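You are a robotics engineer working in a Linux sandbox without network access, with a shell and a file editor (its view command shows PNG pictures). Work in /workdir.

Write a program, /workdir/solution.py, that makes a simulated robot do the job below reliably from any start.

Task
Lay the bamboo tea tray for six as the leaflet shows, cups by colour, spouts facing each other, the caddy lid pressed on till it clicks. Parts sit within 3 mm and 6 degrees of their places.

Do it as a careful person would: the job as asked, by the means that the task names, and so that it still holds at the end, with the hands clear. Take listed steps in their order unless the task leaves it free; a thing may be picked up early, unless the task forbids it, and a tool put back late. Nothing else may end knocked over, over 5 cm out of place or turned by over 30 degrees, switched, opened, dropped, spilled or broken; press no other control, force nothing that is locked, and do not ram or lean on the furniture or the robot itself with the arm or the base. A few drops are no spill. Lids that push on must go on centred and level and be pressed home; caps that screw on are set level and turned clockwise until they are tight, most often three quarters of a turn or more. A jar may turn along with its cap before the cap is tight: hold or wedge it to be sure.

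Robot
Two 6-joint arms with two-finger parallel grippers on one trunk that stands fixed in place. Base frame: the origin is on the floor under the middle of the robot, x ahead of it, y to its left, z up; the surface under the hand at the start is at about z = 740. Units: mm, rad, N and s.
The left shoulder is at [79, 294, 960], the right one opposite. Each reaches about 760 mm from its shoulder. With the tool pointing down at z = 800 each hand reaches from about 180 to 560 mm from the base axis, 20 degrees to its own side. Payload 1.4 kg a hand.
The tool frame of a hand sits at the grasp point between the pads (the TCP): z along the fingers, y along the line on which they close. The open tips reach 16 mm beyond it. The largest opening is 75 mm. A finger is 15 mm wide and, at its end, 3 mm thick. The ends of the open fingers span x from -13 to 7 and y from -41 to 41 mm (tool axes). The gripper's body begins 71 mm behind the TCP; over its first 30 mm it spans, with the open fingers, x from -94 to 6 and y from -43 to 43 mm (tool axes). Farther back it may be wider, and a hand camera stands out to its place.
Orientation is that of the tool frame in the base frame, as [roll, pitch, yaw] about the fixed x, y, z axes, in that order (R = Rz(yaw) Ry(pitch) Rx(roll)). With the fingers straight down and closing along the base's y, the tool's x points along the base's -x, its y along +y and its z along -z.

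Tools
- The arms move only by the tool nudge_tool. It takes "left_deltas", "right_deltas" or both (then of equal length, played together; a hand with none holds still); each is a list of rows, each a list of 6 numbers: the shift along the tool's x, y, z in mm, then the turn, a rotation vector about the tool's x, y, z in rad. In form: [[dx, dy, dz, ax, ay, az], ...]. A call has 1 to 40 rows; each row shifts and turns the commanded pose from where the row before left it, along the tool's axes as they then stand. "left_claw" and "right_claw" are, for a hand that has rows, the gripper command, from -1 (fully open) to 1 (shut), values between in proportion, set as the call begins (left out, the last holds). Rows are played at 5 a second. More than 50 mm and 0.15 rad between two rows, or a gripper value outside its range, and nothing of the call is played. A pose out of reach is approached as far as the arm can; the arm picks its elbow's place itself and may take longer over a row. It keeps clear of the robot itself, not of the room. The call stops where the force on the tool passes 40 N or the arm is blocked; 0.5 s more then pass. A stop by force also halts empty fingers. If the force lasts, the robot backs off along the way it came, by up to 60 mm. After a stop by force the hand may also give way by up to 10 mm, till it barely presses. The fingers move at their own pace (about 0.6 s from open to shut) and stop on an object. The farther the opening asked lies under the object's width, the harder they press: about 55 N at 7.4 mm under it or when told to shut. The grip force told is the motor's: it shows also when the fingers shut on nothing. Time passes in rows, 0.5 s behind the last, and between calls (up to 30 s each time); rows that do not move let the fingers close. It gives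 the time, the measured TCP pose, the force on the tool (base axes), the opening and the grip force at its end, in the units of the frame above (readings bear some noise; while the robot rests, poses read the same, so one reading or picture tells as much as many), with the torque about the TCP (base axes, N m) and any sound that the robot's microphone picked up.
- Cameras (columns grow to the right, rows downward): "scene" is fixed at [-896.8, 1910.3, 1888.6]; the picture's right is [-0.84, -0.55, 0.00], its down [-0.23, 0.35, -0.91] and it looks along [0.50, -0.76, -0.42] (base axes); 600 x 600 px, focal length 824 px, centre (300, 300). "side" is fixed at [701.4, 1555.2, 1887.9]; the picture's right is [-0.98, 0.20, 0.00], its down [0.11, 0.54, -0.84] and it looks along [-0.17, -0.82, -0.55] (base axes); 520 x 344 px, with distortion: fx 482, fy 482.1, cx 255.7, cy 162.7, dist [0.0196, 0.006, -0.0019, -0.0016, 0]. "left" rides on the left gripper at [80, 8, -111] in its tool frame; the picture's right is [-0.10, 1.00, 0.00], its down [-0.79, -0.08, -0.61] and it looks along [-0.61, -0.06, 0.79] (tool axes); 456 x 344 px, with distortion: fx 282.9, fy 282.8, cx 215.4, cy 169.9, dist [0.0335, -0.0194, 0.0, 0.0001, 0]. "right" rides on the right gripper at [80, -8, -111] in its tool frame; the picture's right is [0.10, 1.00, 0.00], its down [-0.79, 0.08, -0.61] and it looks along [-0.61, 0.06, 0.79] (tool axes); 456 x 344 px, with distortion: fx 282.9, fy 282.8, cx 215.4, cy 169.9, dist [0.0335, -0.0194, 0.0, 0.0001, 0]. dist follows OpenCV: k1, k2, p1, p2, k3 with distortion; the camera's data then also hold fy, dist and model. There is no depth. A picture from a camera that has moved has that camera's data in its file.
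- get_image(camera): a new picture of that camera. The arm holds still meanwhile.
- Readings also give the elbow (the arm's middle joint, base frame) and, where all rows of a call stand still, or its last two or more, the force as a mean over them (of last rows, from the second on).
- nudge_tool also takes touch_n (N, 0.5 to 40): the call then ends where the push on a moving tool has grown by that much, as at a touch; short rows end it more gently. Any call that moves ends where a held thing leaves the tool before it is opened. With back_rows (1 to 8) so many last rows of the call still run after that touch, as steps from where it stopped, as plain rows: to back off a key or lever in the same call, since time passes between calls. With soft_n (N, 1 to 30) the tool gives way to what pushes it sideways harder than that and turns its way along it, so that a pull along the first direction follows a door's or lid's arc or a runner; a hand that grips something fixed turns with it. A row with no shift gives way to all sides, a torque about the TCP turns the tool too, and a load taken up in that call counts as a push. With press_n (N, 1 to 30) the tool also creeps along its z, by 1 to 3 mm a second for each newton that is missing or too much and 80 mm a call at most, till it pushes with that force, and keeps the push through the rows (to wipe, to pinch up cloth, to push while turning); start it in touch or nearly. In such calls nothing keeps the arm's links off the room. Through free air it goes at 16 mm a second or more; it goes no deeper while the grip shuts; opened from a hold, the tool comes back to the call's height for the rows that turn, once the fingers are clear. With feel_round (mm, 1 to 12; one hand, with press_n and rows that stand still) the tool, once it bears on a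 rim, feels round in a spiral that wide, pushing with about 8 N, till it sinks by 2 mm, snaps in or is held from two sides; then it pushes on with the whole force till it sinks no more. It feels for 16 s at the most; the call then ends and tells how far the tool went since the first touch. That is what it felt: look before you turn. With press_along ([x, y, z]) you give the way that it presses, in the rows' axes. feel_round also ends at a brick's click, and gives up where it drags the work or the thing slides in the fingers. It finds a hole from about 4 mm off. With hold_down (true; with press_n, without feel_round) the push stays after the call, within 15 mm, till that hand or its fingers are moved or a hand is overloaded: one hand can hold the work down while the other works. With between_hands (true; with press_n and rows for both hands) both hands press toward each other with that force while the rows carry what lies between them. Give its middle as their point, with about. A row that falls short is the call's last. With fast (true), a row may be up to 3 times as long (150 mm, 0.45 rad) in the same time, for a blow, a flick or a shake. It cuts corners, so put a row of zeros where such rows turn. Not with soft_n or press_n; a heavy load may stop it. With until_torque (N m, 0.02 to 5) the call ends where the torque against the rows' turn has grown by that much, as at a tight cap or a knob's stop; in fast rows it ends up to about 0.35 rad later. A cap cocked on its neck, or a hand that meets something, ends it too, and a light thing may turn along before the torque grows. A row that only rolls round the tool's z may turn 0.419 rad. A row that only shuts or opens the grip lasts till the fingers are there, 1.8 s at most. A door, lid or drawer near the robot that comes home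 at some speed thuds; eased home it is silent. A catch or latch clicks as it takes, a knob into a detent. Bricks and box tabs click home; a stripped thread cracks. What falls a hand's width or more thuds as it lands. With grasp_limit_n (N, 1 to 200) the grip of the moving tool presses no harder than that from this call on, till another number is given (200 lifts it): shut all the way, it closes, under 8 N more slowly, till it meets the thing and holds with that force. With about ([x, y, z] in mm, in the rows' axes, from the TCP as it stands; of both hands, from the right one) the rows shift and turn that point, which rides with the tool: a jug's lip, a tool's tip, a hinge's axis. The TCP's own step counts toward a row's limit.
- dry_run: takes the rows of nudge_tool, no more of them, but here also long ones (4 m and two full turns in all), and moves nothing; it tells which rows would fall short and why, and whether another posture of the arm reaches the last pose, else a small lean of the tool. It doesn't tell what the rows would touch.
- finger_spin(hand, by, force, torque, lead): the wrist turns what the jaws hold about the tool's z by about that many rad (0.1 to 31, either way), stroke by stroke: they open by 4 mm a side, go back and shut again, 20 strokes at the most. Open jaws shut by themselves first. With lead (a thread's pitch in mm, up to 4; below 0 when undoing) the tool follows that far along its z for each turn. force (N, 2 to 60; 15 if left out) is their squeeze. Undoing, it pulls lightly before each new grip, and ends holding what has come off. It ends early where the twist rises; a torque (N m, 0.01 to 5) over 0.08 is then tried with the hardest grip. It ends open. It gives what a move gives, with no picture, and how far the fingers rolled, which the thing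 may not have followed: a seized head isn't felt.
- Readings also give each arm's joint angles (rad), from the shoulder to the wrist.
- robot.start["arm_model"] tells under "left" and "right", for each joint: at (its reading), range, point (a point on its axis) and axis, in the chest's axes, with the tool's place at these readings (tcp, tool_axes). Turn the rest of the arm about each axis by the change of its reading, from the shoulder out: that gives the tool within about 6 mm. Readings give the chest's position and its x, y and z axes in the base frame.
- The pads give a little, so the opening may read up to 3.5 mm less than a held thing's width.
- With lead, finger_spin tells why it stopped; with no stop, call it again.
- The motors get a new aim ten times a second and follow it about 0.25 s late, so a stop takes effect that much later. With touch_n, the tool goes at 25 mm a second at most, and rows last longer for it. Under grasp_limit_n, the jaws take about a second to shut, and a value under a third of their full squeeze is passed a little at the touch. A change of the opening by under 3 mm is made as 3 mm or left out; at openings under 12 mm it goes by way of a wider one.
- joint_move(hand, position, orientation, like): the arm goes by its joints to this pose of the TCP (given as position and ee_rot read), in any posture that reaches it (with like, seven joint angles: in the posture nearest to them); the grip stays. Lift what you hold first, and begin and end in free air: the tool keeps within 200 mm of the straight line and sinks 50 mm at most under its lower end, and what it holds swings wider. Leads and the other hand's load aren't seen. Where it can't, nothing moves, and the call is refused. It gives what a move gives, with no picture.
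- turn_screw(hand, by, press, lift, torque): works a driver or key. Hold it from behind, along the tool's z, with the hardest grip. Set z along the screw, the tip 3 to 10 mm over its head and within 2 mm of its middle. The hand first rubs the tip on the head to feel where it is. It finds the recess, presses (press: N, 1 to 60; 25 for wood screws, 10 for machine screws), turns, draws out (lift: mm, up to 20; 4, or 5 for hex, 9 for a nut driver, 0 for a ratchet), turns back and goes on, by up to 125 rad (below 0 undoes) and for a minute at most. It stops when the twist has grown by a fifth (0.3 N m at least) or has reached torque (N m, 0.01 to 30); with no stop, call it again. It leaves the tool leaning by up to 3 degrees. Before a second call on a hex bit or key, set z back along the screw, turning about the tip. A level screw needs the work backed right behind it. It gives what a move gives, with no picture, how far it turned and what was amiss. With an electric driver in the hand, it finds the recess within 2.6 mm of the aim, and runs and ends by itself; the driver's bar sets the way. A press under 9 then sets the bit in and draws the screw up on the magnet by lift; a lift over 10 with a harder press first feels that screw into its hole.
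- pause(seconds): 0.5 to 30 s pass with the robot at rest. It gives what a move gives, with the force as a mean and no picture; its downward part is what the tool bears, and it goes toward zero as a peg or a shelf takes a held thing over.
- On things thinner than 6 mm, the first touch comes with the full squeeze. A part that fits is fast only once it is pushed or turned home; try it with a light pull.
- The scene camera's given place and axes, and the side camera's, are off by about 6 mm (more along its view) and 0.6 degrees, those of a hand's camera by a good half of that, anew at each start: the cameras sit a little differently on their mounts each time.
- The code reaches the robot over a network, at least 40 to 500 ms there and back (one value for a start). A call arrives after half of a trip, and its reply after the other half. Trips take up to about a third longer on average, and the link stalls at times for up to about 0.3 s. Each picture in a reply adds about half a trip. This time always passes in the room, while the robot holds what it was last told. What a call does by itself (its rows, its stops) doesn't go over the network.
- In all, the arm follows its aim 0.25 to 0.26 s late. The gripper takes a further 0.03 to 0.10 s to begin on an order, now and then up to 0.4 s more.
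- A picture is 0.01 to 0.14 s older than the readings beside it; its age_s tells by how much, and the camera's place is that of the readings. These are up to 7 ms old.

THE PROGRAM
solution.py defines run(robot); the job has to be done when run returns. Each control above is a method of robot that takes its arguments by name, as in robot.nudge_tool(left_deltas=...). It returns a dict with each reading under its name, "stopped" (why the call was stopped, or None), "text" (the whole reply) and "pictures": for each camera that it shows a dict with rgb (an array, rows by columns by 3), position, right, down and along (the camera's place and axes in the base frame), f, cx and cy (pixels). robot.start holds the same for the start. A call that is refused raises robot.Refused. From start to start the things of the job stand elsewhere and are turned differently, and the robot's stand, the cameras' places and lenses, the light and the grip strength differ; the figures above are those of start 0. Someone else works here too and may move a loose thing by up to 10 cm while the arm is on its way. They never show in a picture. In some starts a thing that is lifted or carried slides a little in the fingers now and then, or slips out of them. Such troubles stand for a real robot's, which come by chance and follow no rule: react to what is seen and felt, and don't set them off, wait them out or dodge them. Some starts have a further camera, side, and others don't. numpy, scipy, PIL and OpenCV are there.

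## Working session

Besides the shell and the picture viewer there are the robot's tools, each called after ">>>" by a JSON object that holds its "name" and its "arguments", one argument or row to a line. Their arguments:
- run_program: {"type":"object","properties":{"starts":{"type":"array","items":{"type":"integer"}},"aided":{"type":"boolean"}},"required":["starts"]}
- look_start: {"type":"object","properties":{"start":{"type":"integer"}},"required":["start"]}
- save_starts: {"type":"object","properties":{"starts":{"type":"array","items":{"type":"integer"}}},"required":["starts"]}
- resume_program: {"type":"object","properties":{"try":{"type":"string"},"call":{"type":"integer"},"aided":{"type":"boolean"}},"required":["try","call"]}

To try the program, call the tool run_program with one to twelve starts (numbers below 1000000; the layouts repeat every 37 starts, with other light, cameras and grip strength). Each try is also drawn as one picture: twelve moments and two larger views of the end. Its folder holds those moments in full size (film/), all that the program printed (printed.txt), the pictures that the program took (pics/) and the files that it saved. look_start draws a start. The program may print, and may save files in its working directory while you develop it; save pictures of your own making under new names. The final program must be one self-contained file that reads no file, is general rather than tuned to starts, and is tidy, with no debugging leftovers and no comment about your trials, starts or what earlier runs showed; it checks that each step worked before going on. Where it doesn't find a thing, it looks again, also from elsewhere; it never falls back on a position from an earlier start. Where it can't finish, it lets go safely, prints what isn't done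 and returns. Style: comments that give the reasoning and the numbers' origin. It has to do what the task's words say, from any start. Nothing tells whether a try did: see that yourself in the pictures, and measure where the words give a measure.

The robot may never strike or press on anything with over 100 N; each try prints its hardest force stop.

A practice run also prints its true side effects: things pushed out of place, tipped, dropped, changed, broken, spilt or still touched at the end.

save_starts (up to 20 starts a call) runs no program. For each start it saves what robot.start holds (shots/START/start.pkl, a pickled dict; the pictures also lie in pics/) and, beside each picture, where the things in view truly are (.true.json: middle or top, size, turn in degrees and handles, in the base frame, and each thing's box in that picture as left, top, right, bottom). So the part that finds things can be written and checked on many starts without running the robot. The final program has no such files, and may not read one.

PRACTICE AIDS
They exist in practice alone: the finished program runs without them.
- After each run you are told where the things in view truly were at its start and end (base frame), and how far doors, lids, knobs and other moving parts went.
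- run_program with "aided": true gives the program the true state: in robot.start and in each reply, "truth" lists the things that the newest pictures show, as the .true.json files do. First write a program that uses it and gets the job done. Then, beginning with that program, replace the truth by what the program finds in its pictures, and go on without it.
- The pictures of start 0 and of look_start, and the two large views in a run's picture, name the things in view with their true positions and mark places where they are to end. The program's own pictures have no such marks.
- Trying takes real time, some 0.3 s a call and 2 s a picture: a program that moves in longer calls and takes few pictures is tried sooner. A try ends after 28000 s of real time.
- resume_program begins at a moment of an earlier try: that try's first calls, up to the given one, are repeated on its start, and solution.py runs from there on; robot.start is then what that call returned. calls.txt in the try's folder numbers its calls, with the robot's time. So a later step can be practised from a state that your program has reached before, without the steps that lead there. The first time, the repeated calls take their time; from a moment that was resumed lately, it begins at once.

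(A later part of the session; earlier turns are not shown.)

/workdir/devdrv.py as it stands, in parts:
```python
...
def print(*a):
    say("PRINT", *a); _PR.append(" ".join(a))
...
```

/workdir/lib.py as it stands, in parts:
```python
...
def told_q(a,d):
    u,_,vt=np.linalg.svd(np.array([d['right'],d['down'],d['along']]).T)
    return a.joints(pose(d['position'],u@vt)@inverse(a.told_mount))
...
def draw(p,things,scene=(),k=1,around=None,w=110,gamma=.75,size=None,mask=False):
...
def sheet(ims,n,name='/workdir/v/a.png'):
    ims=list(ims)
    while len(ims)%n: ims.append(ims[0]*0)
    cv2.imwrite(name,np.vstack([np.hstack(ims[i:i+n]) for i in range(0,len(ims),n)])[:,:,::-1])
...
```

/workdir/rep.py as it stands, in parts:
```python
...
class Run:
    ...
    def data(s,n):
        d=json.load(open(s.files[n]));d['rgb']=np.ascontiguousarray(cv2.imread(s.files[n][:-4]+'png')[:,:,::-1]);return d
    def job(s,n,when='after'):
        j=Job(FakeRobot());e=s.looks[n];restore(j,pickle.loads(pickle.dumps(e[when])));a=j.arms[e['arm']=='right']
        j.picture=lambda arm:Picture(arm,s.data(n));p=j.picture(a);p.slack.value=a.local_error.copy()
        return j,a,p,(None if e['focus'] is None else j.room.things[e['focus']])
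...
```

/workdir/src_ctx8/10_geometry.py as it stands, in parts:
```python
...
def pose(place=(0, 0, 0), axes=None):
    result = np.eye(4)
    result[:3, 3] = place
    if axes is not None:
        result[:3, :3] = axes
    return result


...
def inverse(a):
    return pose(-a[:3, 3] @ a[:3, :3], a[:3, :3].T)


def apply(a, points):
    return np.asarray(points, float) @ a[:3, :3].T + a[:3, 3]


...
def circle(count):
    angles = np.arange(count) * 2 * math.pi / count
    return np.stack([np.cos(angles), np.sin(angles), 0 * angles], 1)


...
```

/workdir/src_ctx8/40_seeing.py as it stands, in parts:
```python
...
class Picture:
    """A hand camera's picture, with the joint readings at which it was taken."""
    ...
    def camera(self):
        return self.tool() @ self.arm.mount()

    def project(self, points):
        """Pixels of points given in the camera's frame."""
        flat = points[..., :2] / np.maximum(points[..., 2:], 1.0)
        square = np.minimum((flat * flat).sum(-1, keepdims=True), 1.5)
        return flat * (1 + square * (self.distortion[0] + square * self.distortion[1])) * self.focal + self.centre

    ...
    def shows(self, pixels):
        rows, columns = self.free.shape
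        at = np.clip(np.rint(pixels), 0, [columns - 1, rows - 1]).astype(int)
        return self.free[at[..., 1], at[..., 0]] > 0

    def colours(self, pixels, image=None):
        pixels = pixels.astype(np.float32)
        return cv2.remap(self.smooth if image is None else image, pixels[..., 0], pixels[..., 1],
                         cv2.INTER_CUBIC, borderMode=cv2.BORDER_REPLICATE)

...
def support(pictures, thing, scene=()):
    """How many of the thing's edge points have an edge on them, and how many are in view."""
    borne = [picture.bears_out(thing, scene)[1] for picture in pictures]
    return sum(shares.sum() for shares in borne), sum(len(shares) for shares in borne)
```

```bash
cd /workdir; cat devdrv.py; cat build.sh sm.sh; cat rep.py; cat c6.py; cat lib.py; ls runs | tail -30
```

```text
# ---- development driver (not part of the final program) ----
import pickle, traceback, time as _time
np.set_printoptions(precision=1, suppress=True, linewidth=200)
_LOG = []; _T = {"t": 0.0, "n": 0, "cap": 1900}; _OUT = []; _PR = []
class _Cap(BaseException): pass
def say(*a):
    _OUT.append("%6.1f #%d " % (_T["t"], _T["n"]) + " ".join(str(x) for x in a))
def _flush():
    open("dev.txt", "w").write("\n".join(_OUT) + "\n"); pickle.dump(_LOG, open("log.pkl", "wb"))
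_print = print
def print(*a):
    say("PRINT", *a); _PR.append(" ".join(a))
class _Rob:
    def __init__(s, r): s._r = r; s.start = r.start; s.Refused = r.Refused
    def __getattr__(s, k):
        def f(**kw):
            if _T["t"] > _T["cap"]: raise _Cap()
            r = getattr(s._r, k)(**kw); _T["n"] += 1; _T["t"] = r.get("time_s", _T["t"])
            extra = [l for l in r["text"].split("\n") if ":" not in l or l.startswith(("sound", "heard"))]
            if r["stopped"] or (extra and k != "get_image"): say("  REPLY", r["stopped"], extra)
            return r
        return f
def snap(j):
    T = j.room.things if j.room else []
    ix = lambda t: T.index(t) if t in T else None
    return dict(n=_T["n"], t=_T["t"],
        arms=[dict(q=a.q, goal=a.goal, command=a.command, trail=a.trail, width=a.width, local=a.local_error.copy(), mount=a.mount_error.value.copy(), joint=a.joint_error.value.copy(), colour=a.table_colour, holds=ix(a.holds)) for a in j.arms],
        things=[(t.name, t.rest, t.error.value.copy(), t.error.spread, t.hand and t.hand.name, bool(t.tray), t.false_alarms, t.doubted) for t in T],
        room={k: v for k, v in vars(j.room).items() if k not in ("tray", "things")} if j.room else None,
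        clicked=j.clicked, seats=[ix(s.part) for s in j.seats])
def restore(j, s):
    arms = {a.name: a for a in j.arms}; T = []
    for name, rest, val, spread, hand, tray, fa, *d in s["things"]:
        t = Thing(name, Tray() if name == "tray" else HOLDER if name == "holder" else KINDS[name].shape, rest, spread, arms.get(hand), T[0] if tray else None)
        t.error.value = val.copy(); t.false_alarms = fa; t.doubted = bool(d and d[0]); T.append(t)
    j.room = Room(T[0]); j.room.things = T; vars(j.room).update(s["room"]); j.seats = leaflet_seats(T[0])
    for a, d in zip(j.arms, s["arms"]):
        a.q, a.width, a.local_error, a.table_colour = d["q"], d["width"], np.r_[d["local"], 0, 0, 0][:9], d["colour"]
        a.goal, a.command, a.trail = d["goal"], d["command"], d.get("trail", d["goal"])
        a.mount_error.value, a.joint_error.value = d["mount"], d["joint"]; a.holds = None if d["holds"] is None else T[d["holds"]]
    for seat, i in zip(j.seats, s["seats"]): seat.part = None if i is None else T[i]
    j.clicked = s.get("clicked", False)
def _wrap(cls, name, before=None, after=None):
    old = getattr(cls, name)
    def f(self, *a, **k):
        c = before(self, *a, **k) if before else None
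        r = old(self, *a, **k)
        if after: after(self, r, c, *a, **k)
        return r
    setattr(cls, name, f)
def _lb(j, arm, focus=None):
    e = dict(kind="look", arm=arm.name, focus=j.room.things.index(focus) if focus else None, before=snap(j)); _LOG.append(e)
    return e, arm.tool(), focus and focus.pose(), arm.holds and inverse(arm.tool()) @ arm.holds.pose()
def _la(j, pic, c, arm, focus=None):
    e, tool, f0, h0 = c; e["after"] = snap(j); S = j.room.things; pic.number = _T["n"]
    txt = "  look tool%s" % (arm.tool() - tool)[:3, 3]
    if focus: txt += " focus%s sup %d/%d" % ((focus.pose() - f0)[:3, 3], *support([pic], focus, S))
    if arm.holds:
        h = inverse(arm.tool()) @ arm.holds.pose()
        txt += " held%s%s sup %d/%d" % ((h - h0)[:3, 3], np.degrees(turn_of(h[:3, :3] @ h0[:3, :3].T)), *support([pic], arm.holds, S))
        if _T.get("seat"):
            o = arm.holds.pose(); g = _T["seat"].pose(); d = (o - g)[:3, 3] @ rot([0, 0, arm.q[0]])
            txt += " | over seat(rad,tan,z)%s lean %.1f" % (d - _T["seat"].depth * UP, np.degrees(lean_of(o)))
    say(txt, "tray %d/%d" % support([pic], S[0], S), [t.name for t in S if t.doubted] or "")
_wrap(Watcher, "look", _lb, _la)
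def _pa(j, m, c, p, seat=None):
    _T["seat"] = seat if m.spot is None else None
    say("PLAN", p.name, p.pose()[:3, 3], "held" if p.hand else "", m.arm and m.arm.name, "cost %.1f" % m.cost, "" if m.grasp is None else "tilt %.2f" % tilt_of(m.grasp), "" if m.spot is None else "via %s lean %.2f" % (m.spot[:3, 3], m.lean), "RIGHTING" if m.heading is None else "")
_wrap(Job, "plan", None, _pa)
def _fb(j, seat):
    _LOG.append(dict(kind="fill", seat=j.seats.index(seat), before=snap(j))); _flush()
_wrap(Job, "serve", _fb)
_wrap(Arm, "grip", None, lambda a, r, c, w, **k: say("  grip", round(w), "->", a.width, "force", a.force))
def _ca(a, r, c, goals, **k):
    e = (apply(a.tool(), a.foot()) - apply(a.aim(), a.foot())) @ rot([0, 0, a.q[0]])
    say("  move", len(goals), "err", e, "turn %.0f" % (1000 * np.linalg.norm(turn_of(a.tool()[:3, :3] @ a.aim()[:3, :3].T))))
_wrap(Arm, "follow", None, _ca)
def _sa(j, r, c, part, move, seat):
    o = inverse(seat.pose()) @ part.pose()
    say("SITS", part.name, not part.doubted, o[:3, 3], "nominal %.1f" % flat_distance(part.pose(), seat.nominal()), "lean %.1f" % np.degrees(lean_of(o)), "yaw %.1f" % np.degrees(yaw_of(o)) if part.shape.tubes else "", "hops", _T.get("hops"), "dips", _T.get("dips"))
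_wrap(Handler, "insert", lambda j, *a: _T.update(dips=0, hops=0), _sa)
_wrap(Handler, "line_up", lambda j, arm, seat, h, aim: (_T.update(dips=_T.get("dips", 0) + 1), say("  line up", aim, "q", 100 * arm.q)))
_wrap(Arm, "hop", lambda a, *r: _T.update(hops=_T.get("hops", 0) + 1))
_wrap(Handler, "lower", None, lambda j, r, c, *a: say("  lower %.1f" % r))
_wrap(Arm, "push", None, lambda a, r, c, p, f: say("  push", f, a.force))
_wrap(Handler, "press", None, lambda j, r, c, *a: say("PRESS", r))
_wrap(Watcher, "survey", None, lambda j, r, c: say("SURVEY", r, j.room and (j.missing(), j.room.tray.pose()[:2, 3], round(np.degrees(yaw_of(j.room.tray.pose()))))))
def _eb(j, p):
    _LOG.append(dict(kind="examine", name=p.name, pose=p.pose(), before=snap(j))); return p.pose()
_wrap(Watcher, "examine", _eb, lambda j, r, c, p: say("EXAMINED", p.name, r, c[:3, 3], "->", p.pose()[:3, 3], "lean %.0f" % np.degrees(lean_of(p.pose()))))
_wrap(Watcher, "relocate_tray", lambda j: j.room.tray.pose(), lambda j, r, c: say("TRAY", (j.room.tray.pose() - c)[:3, 3], "%.1f" % np.degrees(yaw_of(inverse(c) @ j.room.tray.pose()))))
_wrap(Watcher, "search", lambda j, *w: say("SEARCH", *w), lambda j, r, c, *w: say("SEARCHED", r, j.missing()))
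def run(robot):
    j = Job(_Rob(robot))
    try:
        DEV(j)
    except (Exception, _Cap):
        say(traceback.format_exc()); _print(traceback.format_exc()[-400:])
    _LOG.append(dict(kind="end", before=snap(j)))
    _flush(); _print("t=%.0f" % _T["t"], "troubles", len(_PR) - 1, _PR[-1:] )
def DEV(j): j.do()
#!/bin/bash
# build.sh [extra.py]: development build; build.sh final: the plain program
cd /workdir
if [ "$1" = final ]; then cat src/*.py > solution.py; else cat src/*.py devdrv.py $1 > solution.py; fi
python3 -m py_compile solution.py && wc -l solution.py
#!/bin/bash
# sm.sh run: the main lines of a try's log
grep -E "PLAN|SITS|PRINT|EXAMINED|PRESS|SEARCH|TRAY|SURVEY|REPLY" runs/$1/dev.txt | sed -E 's/ +/ /g; s/\[ /[/g; s/PRINT Trying again, as/!/' | cut -c1-${2:-150}
# development: rebuild a job's state at a logged look
from lib import *
_src=open('/workdir/devdrv.py').read();exec(_src[_src.index('def snap(j)'):_src.index('def _wrap(')]);_T={'n':0,'t':0}
class Run:
    def __init__(s,name):
        s.dir=glob.glob(f'/workdir/runs/{name}')[0];s.L=pickle.load(open(s.dir+'/log.pkl','rb'))
        s.looks={e['after']['n']:e for e in s.L if e['kind']=='look' and 'after' in e}
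        calls=[int(l.split()[0]) for l in open(s.dir+'/calls.txt') if 'get_image' in l]
        fs=sorted((f for f in glob.glob(s.dir+'/pics/*.json') if '/000_' not in f and 'true' not in f),key=lambda f:int(os.path.basename(f).split('_')[0]))
        s.files=dict(zip(calls,fs))
    def data(s,n):
        d=json.load(open(s.files[n]));d['rgb']=np.ascontiguousarray(cv2.imread(s.files[n][:-4]+'png')[:,:,::-1]);return d
    def job(s,n,when='after'):
        j=Job(FakeRobot());e=s.looks[n];restore(j,pickle.loads(pickle.dumps(e[when])));a=j.arms[e['arm']=='right']
        j.picture=lambda arm:Picture(arm,s.data(n));p=j.picture(a);p.slack.value=a.local_error.copy()
        return j,a,p,(None if e['focus'] is None else j.room.things[e['focus']])
    def show(s,n,k=1.0,**kw):
        j,a,p,f=s.job(n);im=draw(p,j.room.things,j.room.things,k=k,**kw);cv2.putText(im,str(n),(4,14),0,.5,(255,255,0),1);return im
from rep import *
def replay(run,k,show=False):
    r=Run(run);E=[i for i,e in enumerate(r.L) if e['kind']=='examine'];i=E[k];e=r.L[i]
    ns=[]
    for x in r.L[i+1:i+4]:
        if x['kind']=='look' and 'after' in x: ns.append(x['after']['n'])
        else: break
    j,a,p,f=r.job(ns[-1]);P=[]
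    for n in ns:
        d=r.looks[n]['after']['arms'][r.looks[n]['arm']=='right'];a.q,a.width=d['q'],d['width'];p=Picture(a,r.data(n));p.slack.value=d['local'].copy();P.append(p)
    j.room.things=[t for t in j.room.things if not(t.name==e['name'] and np.allclose(t.pose(),e['pose'],atol=2.5))]
    return j,P,Thing(e['name'],KINDS[e['name']].shape,e['pose'],LET_GO),ns
if __name__=='__main__':
    ims=[]
    for k in (0,2,3):
        j,P,t,ns=replay('019_start2',k);x,y=t.pose()[:2,3]
        print(t.name,ns,[(round(float(s),2),p) for s,p in sightings(P,t.name,j.room,(x-130,x+130,y-130,y+130))[:3]])
        t0=time.time();ok=locate(P,t,j.room);print(ok,t.pose()[:3,3],lean_of(t.pose()),'sup',borne_out(P,t,j.room.things),'col',colour_share(P,t,j.room.things),time.time()-t0)
        ims+=[draw(p,[t],j.room.things+[t],around=t,w=150 if k else 90,size=300) for p in P]
    sheet(ims,3)
# development: load src/*.py into one namespace, plus drawing helpers
import glob,pickle,json,time,os,sys
for _f in sorted(glob.glob('/workdir/src/*.py')): exec(compile(open(_f).read(),_f,'exec'))
np.set_printoptions(precision=2,suppress=True,linewidth=190)
class FakeRobot:
    def __init__(s): s.start=pickle.load(open('/workdir/shots/0/start.pkl','rb'))
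def mkarms():
    r=FakeRobot();return {h:Arm(r,h) for h in('left','right')}
def told_q(a,d):
    u,_,vt=np.linalg.svd(np.array([d['right'],d['down'],d['along']]).T)
    return a.joints(pose(d['position'],u@vt)@inverse(a.told_mount))
def load_survey(path):
    L=pickle.load(open(path,'rb'));arms=mkarms();P=[]
    for l in L:
        a=arms[l['h']];a.width=l['w']
        if 'q' in l: a.q=l['q']-np.eye(6)[0]*(BACKLASH*np.sign(l['lead'][0]) if '/008' in path else 0)
        else: a.q=told_q(a,l['pic'])
        p=Picture(a,l['pic']);p.log=l;P.append(p)
    return arms,P
def truth(s):
    seen={}
    for f in glob.glob(f'/workdir/shots/{s%37}/pics/*.true.json'):
        for t in json.load(open(f))['things']: seen[(t['name'],tuple(t['centre']))]=t
    return list(seen.values())
def draw(p,things,scene=(),k=1,around=None,w=110,gamma=.75,size=None,mask=False):
    rgb=p.rgb
    if mask: rgb=np.where(p.free[...,None]>0,rgb,rgb//2+np.array([0,0,60],'u1'))
    if around is not None:
        tool=p.tool();c=apply(inverse(p.camera())@around.pose(tool),around.shape.middle);x,y=p.project(c)
        w=w or 2.15*around.shape.ball*283/c[2]
        k=(size/w) if size else k
        M=np.array([[-k,0,k*(x+w/2)],[0,-k,k*(y+w/2)]]);sh=(size or int(w*k),)*2
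    else:
        H,W=rgb.shape[:2];M=np.array([[-k,0,k*(W-1)],[0,-k,k*(H-1)]],float);sh=(int(W*k),int(H*k))
    im=cv2.warpAffine((255*(rgb/255.)**gamma).astype('u1'),M,sh,flags=cv2.INTER_CUBIC)
    for t in things:
        _,px,_=p.outline(t,scene)
        for u in px@M[:,:2].T+M[:,2]:
            if np.all(abs(u)<3000): cv2.circle(im,tuple(np.round(u*8).astype(int).tolist()),7,(0,255,255),-1,cv2.LINE_AA,3)
    return im
def sheet(ims,n,name='/workdir/v/a.png'):
    ims=list(ims)
    while len(ims)%n: ims.append(ims[0]*0)
    cv2.imwrite(name,np.vstack([np.hstack(ims[i:i+n]) for i in range(0,len(ims),n)])[:,:,::-1])
SV=[1,2,5,6,11,12,13,16,17,20,21,23]
def ray(p,uv):
    xy=(np.array(uv,float)-p.centre)/p.focal;x=xy.copy();k=p.distortion
    for _ in range(4): r2=(x**2).sum(-1,keepdims=True);x=xy/(1+k[0]*r2+k[1]*r2*r2)
    C=p.camera();d=C[:3,:3]@np.r_[x,1];return C[:3,3],d/np.linalg.norm(d)
def tri(obs):
    A=0;b=0
    for p,uv in obs:
        o,d=ray(p,uv);M=np.eye(3)-np.outer(d,d);A=A+M;b=b+M@o
    return np.linalg.solve(A,b)
def sideview(p,T,half=40,top=80,k=4,axis=None,prof=None):
    C=p.camera();d=T[:3,3]-C[:3,3];up=T[:3,2]
    e=np.cross(d,up) if axis is None else axis;e/=np.linalg.norm(e)
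    rs=np.arange(-half,half,1/k);zs=np.arange(top,-10,-1/k)
    X=T[:3,3]+rs[None,:,None]*e+zs[:,None,None]*up
    im=p.colours(p.project(apply(inverse(C),X)),p.rgb);im=(255*(im/255.)**.7).astype('u1')
    for r in range(-half//10*10,half,10):
        for z in range(0,top,10): cv2.circle(im,(int((r+half)*k),int((top-z)*k)),2 if r==0 or z==0 else 1,(0,255,255),-1)
    if prof is not None:
        for sg in(1,-1): cv2.polylines(im,[np.int32(np.c_[(sg*prof[:,0]+half)*k,(top-prof[:,1])*k]*8)],False,(255,255,0),1,cv2.LINE_AA,3)
    return im
def plot(series,w=420,h=260,title='',lines=True):
    """series: list of (x,y,colour)"""
    im=np.full((h,w,3),255,'u1');X=np.concatenate([s[0] for s in series]);Y=np.concatenate([s[1] for s in series])
    x0,x1,y0,y1=X.min(),X.max(),Y.min(),Y.max();f=lambda x,y:np.c_[(np.asarray(x)-x0)/(x1-x0+1e-9)*(w-50)+40,h-20-(np.asarray(y)-y0)/(y1-y0+1e-9)*(h-40)].astype(np.int32)
    if y0<0<y1: cv2.polylines(im,[f([x0,x1],[0,0])],False,(190,190,190))
    for x,y,c in series:
        if lines: cv2.polylines(im,[f(x,y)],False,c,1,cv2.LINE_AA)
        for u in f(x,y): cv2.circle(im,tuple(u.tolist()),2,c,-1)
    for t,u in(('%.3g'%y1,(0,24)),('%.3g'%y0,(0,h-20)),('%.3g'%x0,(35,h-4)),('%.3g'%x1,(w-45,h-4)),(title,(70,12))): cv2.putText(im,t,u,0,.42,(0,0,0),1,cv2.LINE_AA)
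    return im
010_start5
011_start1
012_start0
012_start1
013_start0
013_start5
013_start6
014_start0
015_start0
015_start1
015_start2
015_start3
015_start4
015_start5
015_start6
015_start7
016_start0
016_start2
016_start3
016_start5
017_start0
017_start2
017_start3
018_start0
018_start2
018_start3
019_start0
019_start1
019_start2
019_start3
```

```bash
cd /workdir; grep -h "REPLY" runs/01[2-9]*/dev.txt | sed -E 's/^ *[0-9.]+ #[0-9]+ +//' | cut -c1-200 | sed -E 's/[0-9]+(\.[0-9]+)?/N/g' | sort | uniq -c | sort -rn | head -20; grep -n -B22 -A30 "snap" runs/019_start0/dev.txt | head -90 | cut -c1-200
```

```text
    534 REPLY None ["right joints allow a turn about the tool's z of: [N, -N]"]
    394 REPLY None ["left joints allow a turn about the tool's z of: [N, -N]"]
     13 REPLY None ['heard: snap']
     11 REPLY stopped in row N (right hand): the arm was blocked (hand on something outside); the commanded pose is now the measured one []
      4 REPLY stopped in row N (right hand): the force on the tool passed its limit at N N (the readings are from after the stop); the commanded pose is now the measured one []
      4 REPLY stopped in row N (left hand): the force on the tool changed by as much as was asked; the commanded pose now lies on the row's line, as far along as the tool got []
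      3 REPLY stopped in row N (left hand): the held thing left the tool; the commanded pose is now the measured one []
      3 REPLY stopped in row N (left hand): the arm was blocked (hand on something outside); the commanded pose is now the measured one []
      1 REPLY stopped in row N (right hand): the held thing left the tool; the commanded pose is now the measured one []
      1 REPLY stopped in row N (right hand): the held thing left the tool; the commanded pose is now the measured one ['heard: thud']
      1 REPLY stopped in row N (right hand): the force on the tool changed by as much as was asked; the commanded pose now lies on the row's line, as far along as the tool got []
      1 REPLY stopped in row N (left hand): the force on the tool passed its limit at N N (the readings are from after the stop); the commanded pose is now the measured one []
      1 REPLY None ["right joints allow a turn about the tool's z of: [N, -N]", 'heard: thud']
302- 436.0 #280   grip 0 -> 45.5 force [ 0.4 -0.7  2.7]
303- 438.1 #281   move 7 err [-1.6 -0.3 -2. ] turn 10
304- 441.8 #282   move 14 err [ 1.3 -1.9  1.5] turn 11
305- 441.8 #283   look tool[ 0.2 -0.8 -1. ] held[-1.  -0.  -0.4][ 0.1 -0.  -0. ] sup 53/57 | over seat(rad,tan,z)[ 2.1 -2.5 31.4] lean 0.1 tray 96/142 
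306- 441.8 #283   line up [ 0.  0. -0.] q [ 31.3  65.8 138.1  75.6  28.2 -65.5]
307- 443.7 #284   move 2 err [ 1.2 -1.4  4.9] turn 10
308- 443.7 #285   look tool[0.6 0.3 0.8] held[-0.  -0.1  0. ][ 0.2 -0.1 -0.1] sup 50/57 | over seat(rad,tan,z)[ 1.8 -1.3 20.7] lean 0.8 tray 101/156 
309- 446.7 #286   move 8 err [-1.2  0.9 -3.2] turn 2
310- 446.7 #287   look tool[-0.6  0.1  0.1] held[ 0.5  0.1 -0.6][-0.   0.5  0. ] sup 54/57 | over seat(rad,tan,z)[-2.3  0.6  1.9] lean 0.3 tray 121/179 
311- 449.9 #288   move 9 err [-0.9 -0.5 -1.5] turn 4
312- 449.9 #289   look tool[ 0.1 -0.  -0.3] held[ 0.   0.  -0.1][ 0.   0.1 -0. ] sup 53/57 | over seat(rad,tan,z)[-0.9 -0.7  2.8] lean 0.4 tray 120/177 
313- 453.0 #290   move 9 err [-0.8  1.1 -1.7] turn 2
314- 453.0 #291   look tool[-0.  -0.   0.5] held[-0.1  0.   0.1][-0.1 -0.1  0. ] sup 54/57 | over seat(rad,tan,z)[-0.6  1.4  3.1] lean 0.3 tray 117/172 
315- 456.3 #292   move 9 err [ 0.  -0.6 -0.3] turn 6
316- 456.3 #293   look tool[-0.2 -0.2 -0.2] held[ 0. -0. -0.][ 0. -0. -0.] sup 53/57 | over seat(rad,tan,z)[-0.1 -0.8  4.1] lean 0.3 tray 117/175 
317- 458.0 #294   move 2 err [ 0.8 -0.7  0.4] turn 6
318- 459.1 #295   move 2 err [-0.8 -0.7  0.1] turn 5
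319- 460.2 #296   move 2 err [-0.4 -0.9  0.6] turn 5
320- 461.4 #297   move 2 err [-0.3 -0.8  2.4] turn 5
321- 462.4 #298   move 1 err [-0.3 -0.9  3.9] turn 5
322- 462.4 #298   lower 2.2
323- 462.4 #299   look tool[0.1 0.2 0.1] held[-0. -0. -0.][-0.   0.1  0. ] sup 52/57 | over seat(rad,tan,z)[-0.6 -0.9 -7.9] lean 0.3 tray 130/186 
324: 464.2 #300   REPLY None ['heard: snap']
325- 464.2 #300   grip 58 -> 57.5 force [ 0.4 -0.1  0.7]
326- 466.3 #301   move 7 err [-0.3 -0.8 -1. ] turn 6
327- 466.3 #302   look tool[ 0.2 -0.3 -0.6] focus[-0.2 -0.   0.4] sup 66/75 tray 111/161 
328- 466.3 #302 SITS caddy lid True [-0.4 -0.1  0.1] nominal 0.7 lean 0.1  hops 4 dips 1
329- 468.8 #303   move 4 err [ 0.1 -1.2  0.7] turn 8
330- 468.8 #304   look tool[ 0.3  0.3 -0.2] focus[ 0.3  0.1 -0.1] sup 61/73 tray 102/154 
331- 472.0 #305   move 9 err [0.7 0.6 1.6] turn 13
332- 473.2 #306   move 2 err [0.  0.7 0.3] turn 10
333- 474.3 #307   move 2 err [0.5 0.5 0.8] turn 12
334- 475.4 #308   move 2 err [0.6 0.4 2.5] turn 12
335- 476.3 #309   move 1 err [0.7 0.4 4.1] turn 13
336- 476.3 #309   lower 1.6
337- 477.4 #310   push 4 [-2.3 -1.   3.5]
338- 478.6 #311   push 8 [-1.2 -0.4  6.4]
339- 479.8 #312   push 12 [-1.2  0.2 11.3]
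340- 480.9 #313   push 16 [ 0.3  0.  14.4]
341- 482.0 #314   push 20 [ 0.9  1.2 21.6]
342- 483.1 #315   push 24 [-0.6  0.8 23.2]
343- 484.3 #316   push 28 [-1.1 -0.2 26.2]
344- 485.4 #317   push 32 [ 0.7  0.7 28.5]
345- 486.8 #318   REPLY stopped in row 2 (right hand): the arm was blocked (hand on something outside); the commanded pose is now the measured one []
346- 486.8 #318   push 36 [-0.1  1.6  4.6]
347- 488.9 #319   move 7 err [ -4.3  -0.  -12. ] turn 30
348- 488.9 #319 PRESS False
349- 491.2 #320   move 7 err [ 2.6 -0.8 -2. ] turn 9
350- 491.2 #321   look tool[-0.5  0.6  0.1] tray 91/137 
351- 494.2 #322   move 8 err [-1.5  0.7 -1. ] turn 14
352- 494.2 #323   look tool[ 0.4 -0.9  0.3] tray 228/301 
353- 498.7 #324   move 15 err [-1.4 -1.  -1. ] turn 18
354- 498.7 #325   look tool[-0.5  0.6  0.2] tray 58/77 
```

```bash
cd /workdir; cat c4.py c5.py; ls runs/019_start0; tail -5 runs/019_start0/printed.txt
```

```text
# hop statistics from logs
import re,glob,sys,numpy as np
np.set_printoptions(precision=2,suppress=True,linewidth=190)
V=lambda s:np.array([float(x) for x in s.split()])
seqs=[];steps=[]
for f in sorted(glob.glob(f'/workdir/runs/{sys.argv[1]}_start*/dev.txt')):
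    L=open(f).read().split('\n')
    for i,l in enumerate(L):
        if 'line up' in l and 'look' in L[i-1] and 'move' in L[i-2]:
            ev=[]
            for m in [L[i-2]]+L[i+1:i+60]:
                if 'lower' in m or 'PRINT' in m: break
                g=re.search(r'move (\d+) err \[(.*?)\]',m)
                if g: ev.append([int(g[1]),V(g[2]),None])
                g=re.search(r'over seat\(rad,tan,z\)\[(.*?)\]',m)
                if g and ev: ev[-1][2]=V(g[1])
            hops=[e for e in ev[1:] if e[0]>=8 and e[2] is not None]
            gl=[e for e in ev[1:] if e[0]<8 and e[2] is not None]
            if len(gl)==1 and hops and ev[1] is gl[0]:
                seqs.append((ev[0][1],gl[0][1],[h[1] for h in hops],gl[0][0]))
                after=[e for e in ev[ev.index(hops[-1]) if False else [id(x) for x in ev].index(id(hops[-1]))+1:]]
                if len(after)>=2: steps.append((hops[-1][1],after[0][1],after[1][1]))
R=np.array([s[0] for s in seqs]);G=np.array([s[1] for s in seqs]);H=np.array([s[2][0] for s in seqs])
print(len(seqs),'route',R.mean(0),R.std(0),'\nglide',G.mean(0),G.std(0),'\nhop1',H.mean(0),H.std(0))
for k in (1,2,3):
    h=np.array([s[2][k] for s in seqs if len(s[2])>k]);p=np.array([s[2][k-1] for s in seqs if len(s[2])>k]);print('hop',k+1,len(h),h.mean(0),h.std(0),'corr prev',[round(np.corrcoef(h[:,c],p[:,c])[0,1],2) for c in range(3)])
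gain=lambda E:(1-1.5/np.maximum(np.linalg.norm(E,axis=1),3))[:,None]*E
for c in range(3):
    A=np.c_[np.ones(len(R)),gain(R)[:,c],gain(G)[:,c]];x=np.linalg.lstsq(A,H[:,c],rcond=None)[0];print(c,'hop1 ~ 1, learnt route, learnt glide',x,'res',(H[:,c]-A@x).std().round(2))
S=np.array(steps);print('steps: d1',(S[:,1]-S[:,0]).mean(0),(S[:,1]-S[:,0]).std(0),'d2',(S[:,2]-S[:,0]).mean(0),(S[:,2]-S[:,0]).std(0),'abs',S[:,0].std(0),S[:,1].std(0),S[:,2].std(0))
# hop statistics by posture
import re,glob,sys,numpy as np
np.set_printoptions(precision=2,suppress=True,linewidth=190)
V=lambda s:np.array([float(x) for x in s.split()])
rows=[]
for f in sorted(sum((glob.glob(f'/workdir/runs/{a}_start*/dev.txt') for a in sys.argv[1:]),[])):
    L=open(f).read().split('\n')
    for i,l in enumerate(L):
        if 'PLAN' in l: arm=' left ' in l
        if 'line up' in l:
            q=V(re.search(r' q \[(.*?)\]',l)[1])/100;k=0;prev=None
            for m in L[i+1:i+60]:
                if 'lower' in m or 'PRINT' in m: break
                g=re.search(r'move (\d+) err \[(.*?)\]',m)
                if g and int(g[1])>=8:
                    e=V(g[2]);reach=20+264*np.sin(q[1])+252*np.sin(q[1]+q[2]-.24)+240*np.sin(q[1]+q[2]+q[3])
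                    rows.append((arm,k,reach,np.pi-q[1:4].sum(),*e,*(prev if prev is not None else [np.nan]*3)));k+=1;prev=e
R=np.array(rows,float)
for arm in (1,0):
    for k in (0,1,2):
        s=R[(R[:,0]==arm)&((R[:,1]==k) if k<2 else R[:,1]>=2)];print('left' if arm else 'right',k,len(s),s[:,4:7].mean(0),s[:,4:7].std(0))
for lo,hi in((0,350),(350,430),(430,500),(500,570),(570,800)):
    s=R[(R[:,2]>=lo)&(R[:,2]<hi)&(R[:,1]>0)]
    if len(s)>3: print(lo,hi,len(s),'tilt %.2f'%s[:,3].mean(),s[:,4:7].mean(0),s[:,4:7].std(0),'slope on prev',[round(np.polyfit(s[:,7+c],s[:,4+c],1)[0],2) for c in range(3)])
calls.txt
dev.txt
film
film.png
log.pkl
pics
printed.txt
solution.py
t=1553 troubles 0 ['Not done: the click of the caddy lid.']
```

```bash
cd /workdir; for s in 0 1 2 3; do echo == $s; grep -E "look.*\['" runs/019_start$s/dev.txt | sed -E "s/^ *([0-9.]+) (#[0-9]+).*(\['.*)$/\2 \3/" | awk '{k=$0; sub(/^#[0-9]+ /,"",k); if (k!=p) print; p=k}' | head -24 | tr '\n' ';'; echo; done; ./sm.sh 019_start2 110 | head -40
```

```text
== 0

== 1
#335 ['stand'];#395 ['brush'];#644 ['green cup'];
== 2
#126 ['infuser'];#168 ['pitcher'];
== 3
#206 ['infuser'];#295 ['green cup'];#299 ['strainer'];
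 74.9 #41 SURVEY True ({}, array([452.2, -16.2]), -89)
 74.9 #41 PLAN teapot [395.1 383.2 740.1] left cost 0.9 tilt 0.40 
 143.8 #70 SITS teapot True [0.1 -0.4 -0.1] nominal 0.4 lean 0.4 yaw 0.0 hops 4 dips 1
 143.8 #70 PLAN infuser [289.9 402.1 740.1] left cost 1.1 tilt 0.40 
 194.0 #99 SITS infuser True [1.3 0.6 0.9] nominal 0.7 lean 0.4 hops 1 dips 1
 194.0 #99 PLAN teapot lid [584.5 200.4 740.1] left cost 0.7 tilt 0.40 
 235.1 #124 SITS teapot lid False [-0.2 1.4 1.3] nominal 1.0 lean 2.7 hops 3 dips 1
 246.2 #130 EXAMINED teapot lid True [533.8 68.2 813.8] -> [533.6 68.4 813.8] lean 3
 258.2 #136 EXAMINED infuser False [532.1 68.9 775.5] -> [532.6 67.9 778.2] lean 1
 258.2 #136 SEARCH infuser [532.1 68.9 775.5]
 273.4 #144 EXAMINED infuser True [632. 154. 740.] -> [661.2 136.7 789.2] lean 139
 273.4 #144 SEARCHED True {}
 273.4 #144 PLAN teapot lid [533.5 68.1 814. ] left cost 101.7 tilt 0.40 via [440. 380. 740.] lean 0.00 
 314.2 #163 PLAN infuser [661.4 136.5 789.4] left cost 11.3 tilt 0.62 RIGHTING
 319.2 #165 ! the infuser has been moved.
 319.2 #165 PLAN infuser [664.9 135.9 784.4] left cost inf tilt -0.80 RIGHTING
 319.2 #165 PLAN pitcher [385.9 -407.4 740. ] right cost 2.0 tilt 0.40 
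 329.6 #168 ! the pitcher is not where it was.
 343.3 #174 EXAMINED pitcher False [385.9 -407.4 740. ] -> [385.9 -407.4 740. ] lean 0
 343.3 #174 SEARCH pitcher [385.9 -407.4 740. ]
 359.1 #180 EXAMINED pitcher True [431. -404. 780.5] -> [444.6 -407.7 740. ] lean 0
 359.1 #180 SEARCHED True {}
 359.1 #180 PLAN pitcher [444.6 -407.7 740. ] right cost 2.1 tilt 0.40 
 416.8 #210 SITS pitcher True [0.4 -0.3 0.4] nominal 0.5 lean 0.5 yaw 1.5 hops 4 dips 1
 416.8 #210 PLAN strainer [308.6 -373.6 739.9] right cost 1.1 tilt 0.30 
 468.8 #239 SITS strainer True [0.2 -0.2 -0.6] nominal 0.5 lean 0.5 hops 2 dips 1
 468.8 #239 PLAN caddy [570.2 -217.5 740.2] right cost 0.7 tilt 0.30 
 537.5 #281 SITS caddy True [0.1 -1. 0.8] nominal 1.0 lean 0.6 hops 10 dips 1
 537.5 #281 PLAN caddy lid [662.8 -303.8 740. ] right cost 1.9 tilt 0.50 
 594.9 #316 SITS caddy lid True [-0.1 -0.2 -0.2] nominal 1.5 lean 0.5 hops 5 dips 2
 609.3 #324 REPLY None ['heard: snap']
 615.6 #328 PRESS True
 615.6 #328 PLAN brush [534.4 314.4 745. ] left cost 2.4 tilt 0.70 
 826.3 #452 ! the brush does not go into its seat.
 826.3 #452 PLAN brush [498.1 -135.6 827.9] held left cost 2.6 tilt -0.30 via [395.7 28.9 762. ] lean 0.00 
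 852.0 #464 PLAN brush [398.5 25.4 762. ] right cost 0.4 tilt 0.20 
 938.1 #513 SITS brush True [-0. 0. 0.1] nominal 0.0 lean 0.3 hops 8 dips 2
 938.1 #513 PLAN stand [490.2 202.6 740.5] left cost 0.3 tilt 0.10 
 992.9 #540 SITS stand True [0.6 -0.1 0.1] nominal 0.6 lean 0.0 hops 2 dips 1
 992.9 #540 PLAN stand [387.4 188.6 740.4] left cost 0.4 tilt 0.20 
```

```bash
cd /workdir; cat > f1.py <<'EOF'
from rep import *
# support of the seated infuser, teapot, lid, stands in all looks after the lid is on
for s in (0,1,3):
    r=Run(f'019_start{s}');out=[]
    for n,e in r.looks.items():
        if e['after']['seats'] and e['after']['seats'][2] is not None:
            j,a,p,f=r.job(n);S=j.room.things
            row=[]
            for k in range(3):
                t=j.seats[k].part
                row+=list(support([p],t,S)) if t else [0,0]
            d=np.linalg.norm(p.camera()[:3,3]-j.seats[0].pose()[:3,3])
            if row[3]>=20 and d<400: out.append(row+[d])
    o=np.array(out);print(s,len(o))
    for k,nm in enumerate(('pot','inf','lid')):
        q=o[:,2*k]/np.maximum(o[:,2*k+1],1);print('  ',nm,'total',np.percentile(o[:,2*k+1],[5,50,95]),'share',np.percentile(q,[1,5,25,50,95]))
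EOF
python3 f1.py
```

```text
0 12
   pot total [ 34.1   86.   105.45] share [0.72 0.72 0.75 0.79 0.85]
   inf total [20.   24.   29.35] share [0.49 0.51 0.66 0.77 0.91]
   lid total [31.75 50.   56.45] share [0.67 0.68 0.7  0.73 0.84]
1 6
   pot total [ 74.    94.   103.75] share [0.65 0.65 0.68 0.73 0.74]
   inf total [22.   25.5  27.75] share [0.41 0.45 0.6  0.61 0.62]
   lid total [17.5 52.5 57. ] share [0.53 0.54 0.6  0.64 0.66]
3 0Traceback (most recent call last):
  File "/workdir/f1.py", line 16, in <module>
    q=o[:,2*k]/np.maximum(o[:,2*k+1],1);print('  ',nm,'total',np.percentile(o[:,2*k+1],[5,50,95]),'share',np.percentile(q,[1,5,25,50,95]))
      ~^^^^^^^
IndexError: too many indices for array: array is 1-dimensional, but 2 were indexed
```

```bash
cd /workdir; ./sm.sh 019_start1 130 | tail -22 | head -14; cat > f2.py <<'EOF'
from rep import *
r=Run('019_start1');ims=[]
ns=[n for n in r.looks if n>=644][:4];print(ns)
for n in ns:
    j,a,p,f=r.job(n);im=draw(p,j.room.things,j.room.things,k=1.0);H,W=p.rgb.shape[:2]
    for x,c in((150,(255,0,0)),(170,(0,255,0))):
        X=np.array([[x,y,835] for y in range(-430,431,10)]+[[xx,-430,835] for xx in range(50,x,10)],float);s=apply(inverse(p.camera()),X);s=s[s[:,2]>20]
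        for u in p.project(s): cv2.circle(im,(int(W-1-u[0]),int(H-1-u[1])),1,c,-1)
    ims.append(im);print(n,p.camera()[:3,3])
sheet(ims,2)
EOF
rm -f v/a.png; python3 f2.py
```

```text
1031.1 #690 ! the left arm was stopped.
1035.9 #693 ! the left arm was stopped.
1040.6 #696 ! the left arm was stopped.
1045.4 #699 ! the left arm was stopped.
1050.2 #702 ! the left arm was stopped.
1054.9 #705 ! the left arm was stopped.
1059.7 #708 ! the left arm was stopped.
1064.4 #711 ! the left arm was stopped.
1069.2 #714 ! the left arm was stopped.
1073.8 #717 ! the left arm was stopped.
1078.6 #720 ! the left arm was stopped.
1083.3 #723 ! the left arm was stopped.
1088.0 #726 ! the left arm was stopped.
1092.9 #729 ! the left arm was stopped.
[644, 647, 650, 653]
644 [ 138.51 -375.7   940.49]
647 [128.07 -37.07 967.67]
650 [129.44 -38.9  970.75]
653 [129.11 -38.82 976.45]
```

View /workdir/v/a.png

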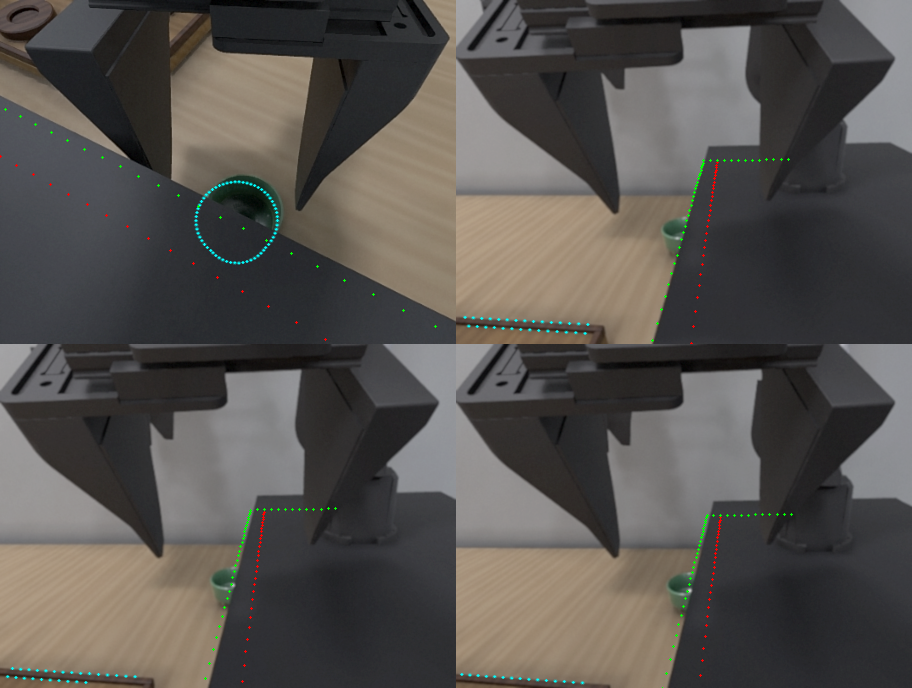

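```bash
cd /workdir; cat > f3.py <<'EOF'
from rep import *
rows=[];ims=[]
for s in (0,1,2,3):
    r=Run(f'019_start{s}')
    for n in r.looks:
        j,a,p,f=r.job(n)
        X=np.array([[170,y,835] for y in range(-420,421,5)],float);c=apply(inverse(p.camera()),X);px=p.project(c)
        ok=p.shows(px)&(c[:,2]>30)&(abs(c[:,0]/c[:,2])<.8)&(abs(c[:,1]/c[:,2])<.6)
        if ok.sum()<12 or (s==1 and n>660): continue
        X=X[ok];xs=np.arange(140,200,.5);G=X[:,None,:]+np.c_[xs-170,0*xs,0*xs][None]
        P=p.project(apply(inverse(p.camera()),G));col=p.colours(P);m=p.shows(P)
        red=col[...,0]-col[...,2]*.7
        prof=(red*m).sum(0)/np.maximum(m.sum(0),1);d=np.gradient(cv2.GaussianBlur(prof[None].astype('f4'),(0,0),1.5)[0]);k=d.argmax()
        C=p.camera()[:3,3];sl=(xs[k]-C[0])/(C[2]-835)
        rows.append((s,n,xs[k],sl,d[k]));
R=np.array(rows);R=R[R[:,4]>2];print(R[np.argsort(R[:,3])][::max(1,len(R)//25)]);print(np.polyfit(R[:,3],R[:,2],1))
EOF
python3 f3.py
```

```text
[[  1.   536.   194.5   -0.09   6.12]
 [  1.   564.   176.5    0.1    7.58]
 [  1.   653.   167.5    0.27   3.77]
 [  1.   659.   167.5    0.28   3.56]
 [  1.   650.   167.5    0.28   3.95]
 [  1.   538.   169.     0.29   7.71]
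 [  1.   656.   168.     0.29   3.84]
 [  1.   647.   170.     0.32   4.09]
 [  1.   644.   175.     0.35   6.55]]
[-55.85 185.73]
```

```bash
cd /workdir; cat > f3.py <<'EOF'
from rep import *
rows=[];ims=[]
for s in (0,1,2,3):
    r=Run(f'019_start{s}');j,a,p,f=r.job(min(r.looks))
    for n in [n for n in r.files if n<=41]:
        d=r.data(n);a=j.arms['right' in os.path.basename(r.files[n])];a.q=told_q(a,d);a.width=75;p=Picture(a,d)
        X=np.array([[170,y,835] for y in range(-420,421,5)],float);c=apply(inverse(p.camera()),X);px=p.project(c)
        ok=p.shows(px)&(c[:,2]>30)&(abs(c[:,0]/c[:,2])<.8)&(abs(c[:,1]/c[:,2])<.6)
        if ok.sum()<12: continue
        X=X[ok];xs=np.arange(140,200,.5);G=X[:,None,:]+np.c_[xs-170,0*xs,0*xs][None]
        P=p.project(apply(inverse(p.camera()),G));col=p.colours(P);m=p.shows(P)
        red=col[...,0]
        prof=(red*m).sum(0)/np.maximum(m.sum(0),1);d=np.gradient(cv2.GaussianBlur(prof[None].astype('f4'),(0,0),1.5)[0]);k=d.argmax()
        C=p.camera()[:3,3];sl=(xs[k]-C[0])/(C[2]-835)
        rows.append((s,n,xs[k],sl,d[k]))
        if s==1:
            im=draw(p,[],k=.66);H,W=p.rgb.shape[:2]
            for u in p.project(c[c[:,2]>20]): cv2.circle(im,(int(.66*(W-1-u[0])),int(.66*(H-1-u[1]))),1,(0,255,0),-1)
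            ims.append(im)
R=np.array(rows);R=R[R[:,4]>2];print(R[np.argsort(R[:,3])]);print(np.polyfit(R[:,3],R[:,2],1));sheet(ims,3)
EOF
rm -f v/a.png; python3 f3.py
```

```text
[[  2.    36.   149.    -0.57   6.98]
 [  1.    36.   142.5   -0.55   8.71]
 [  3.    36.   155.    -0.55   8.2 ]
 [  1.    17.   181.    -0.46  12.7 ]
 [  3.    17.   182.    -0.44  13.59]
 [  0.    36.   180.    -0.43   6.95]
 [  0.    17.   179.5   -0.41  19.36]
 [  2.    17.   178.5   -0.38  13.82]]
[205.67 265.81]
```

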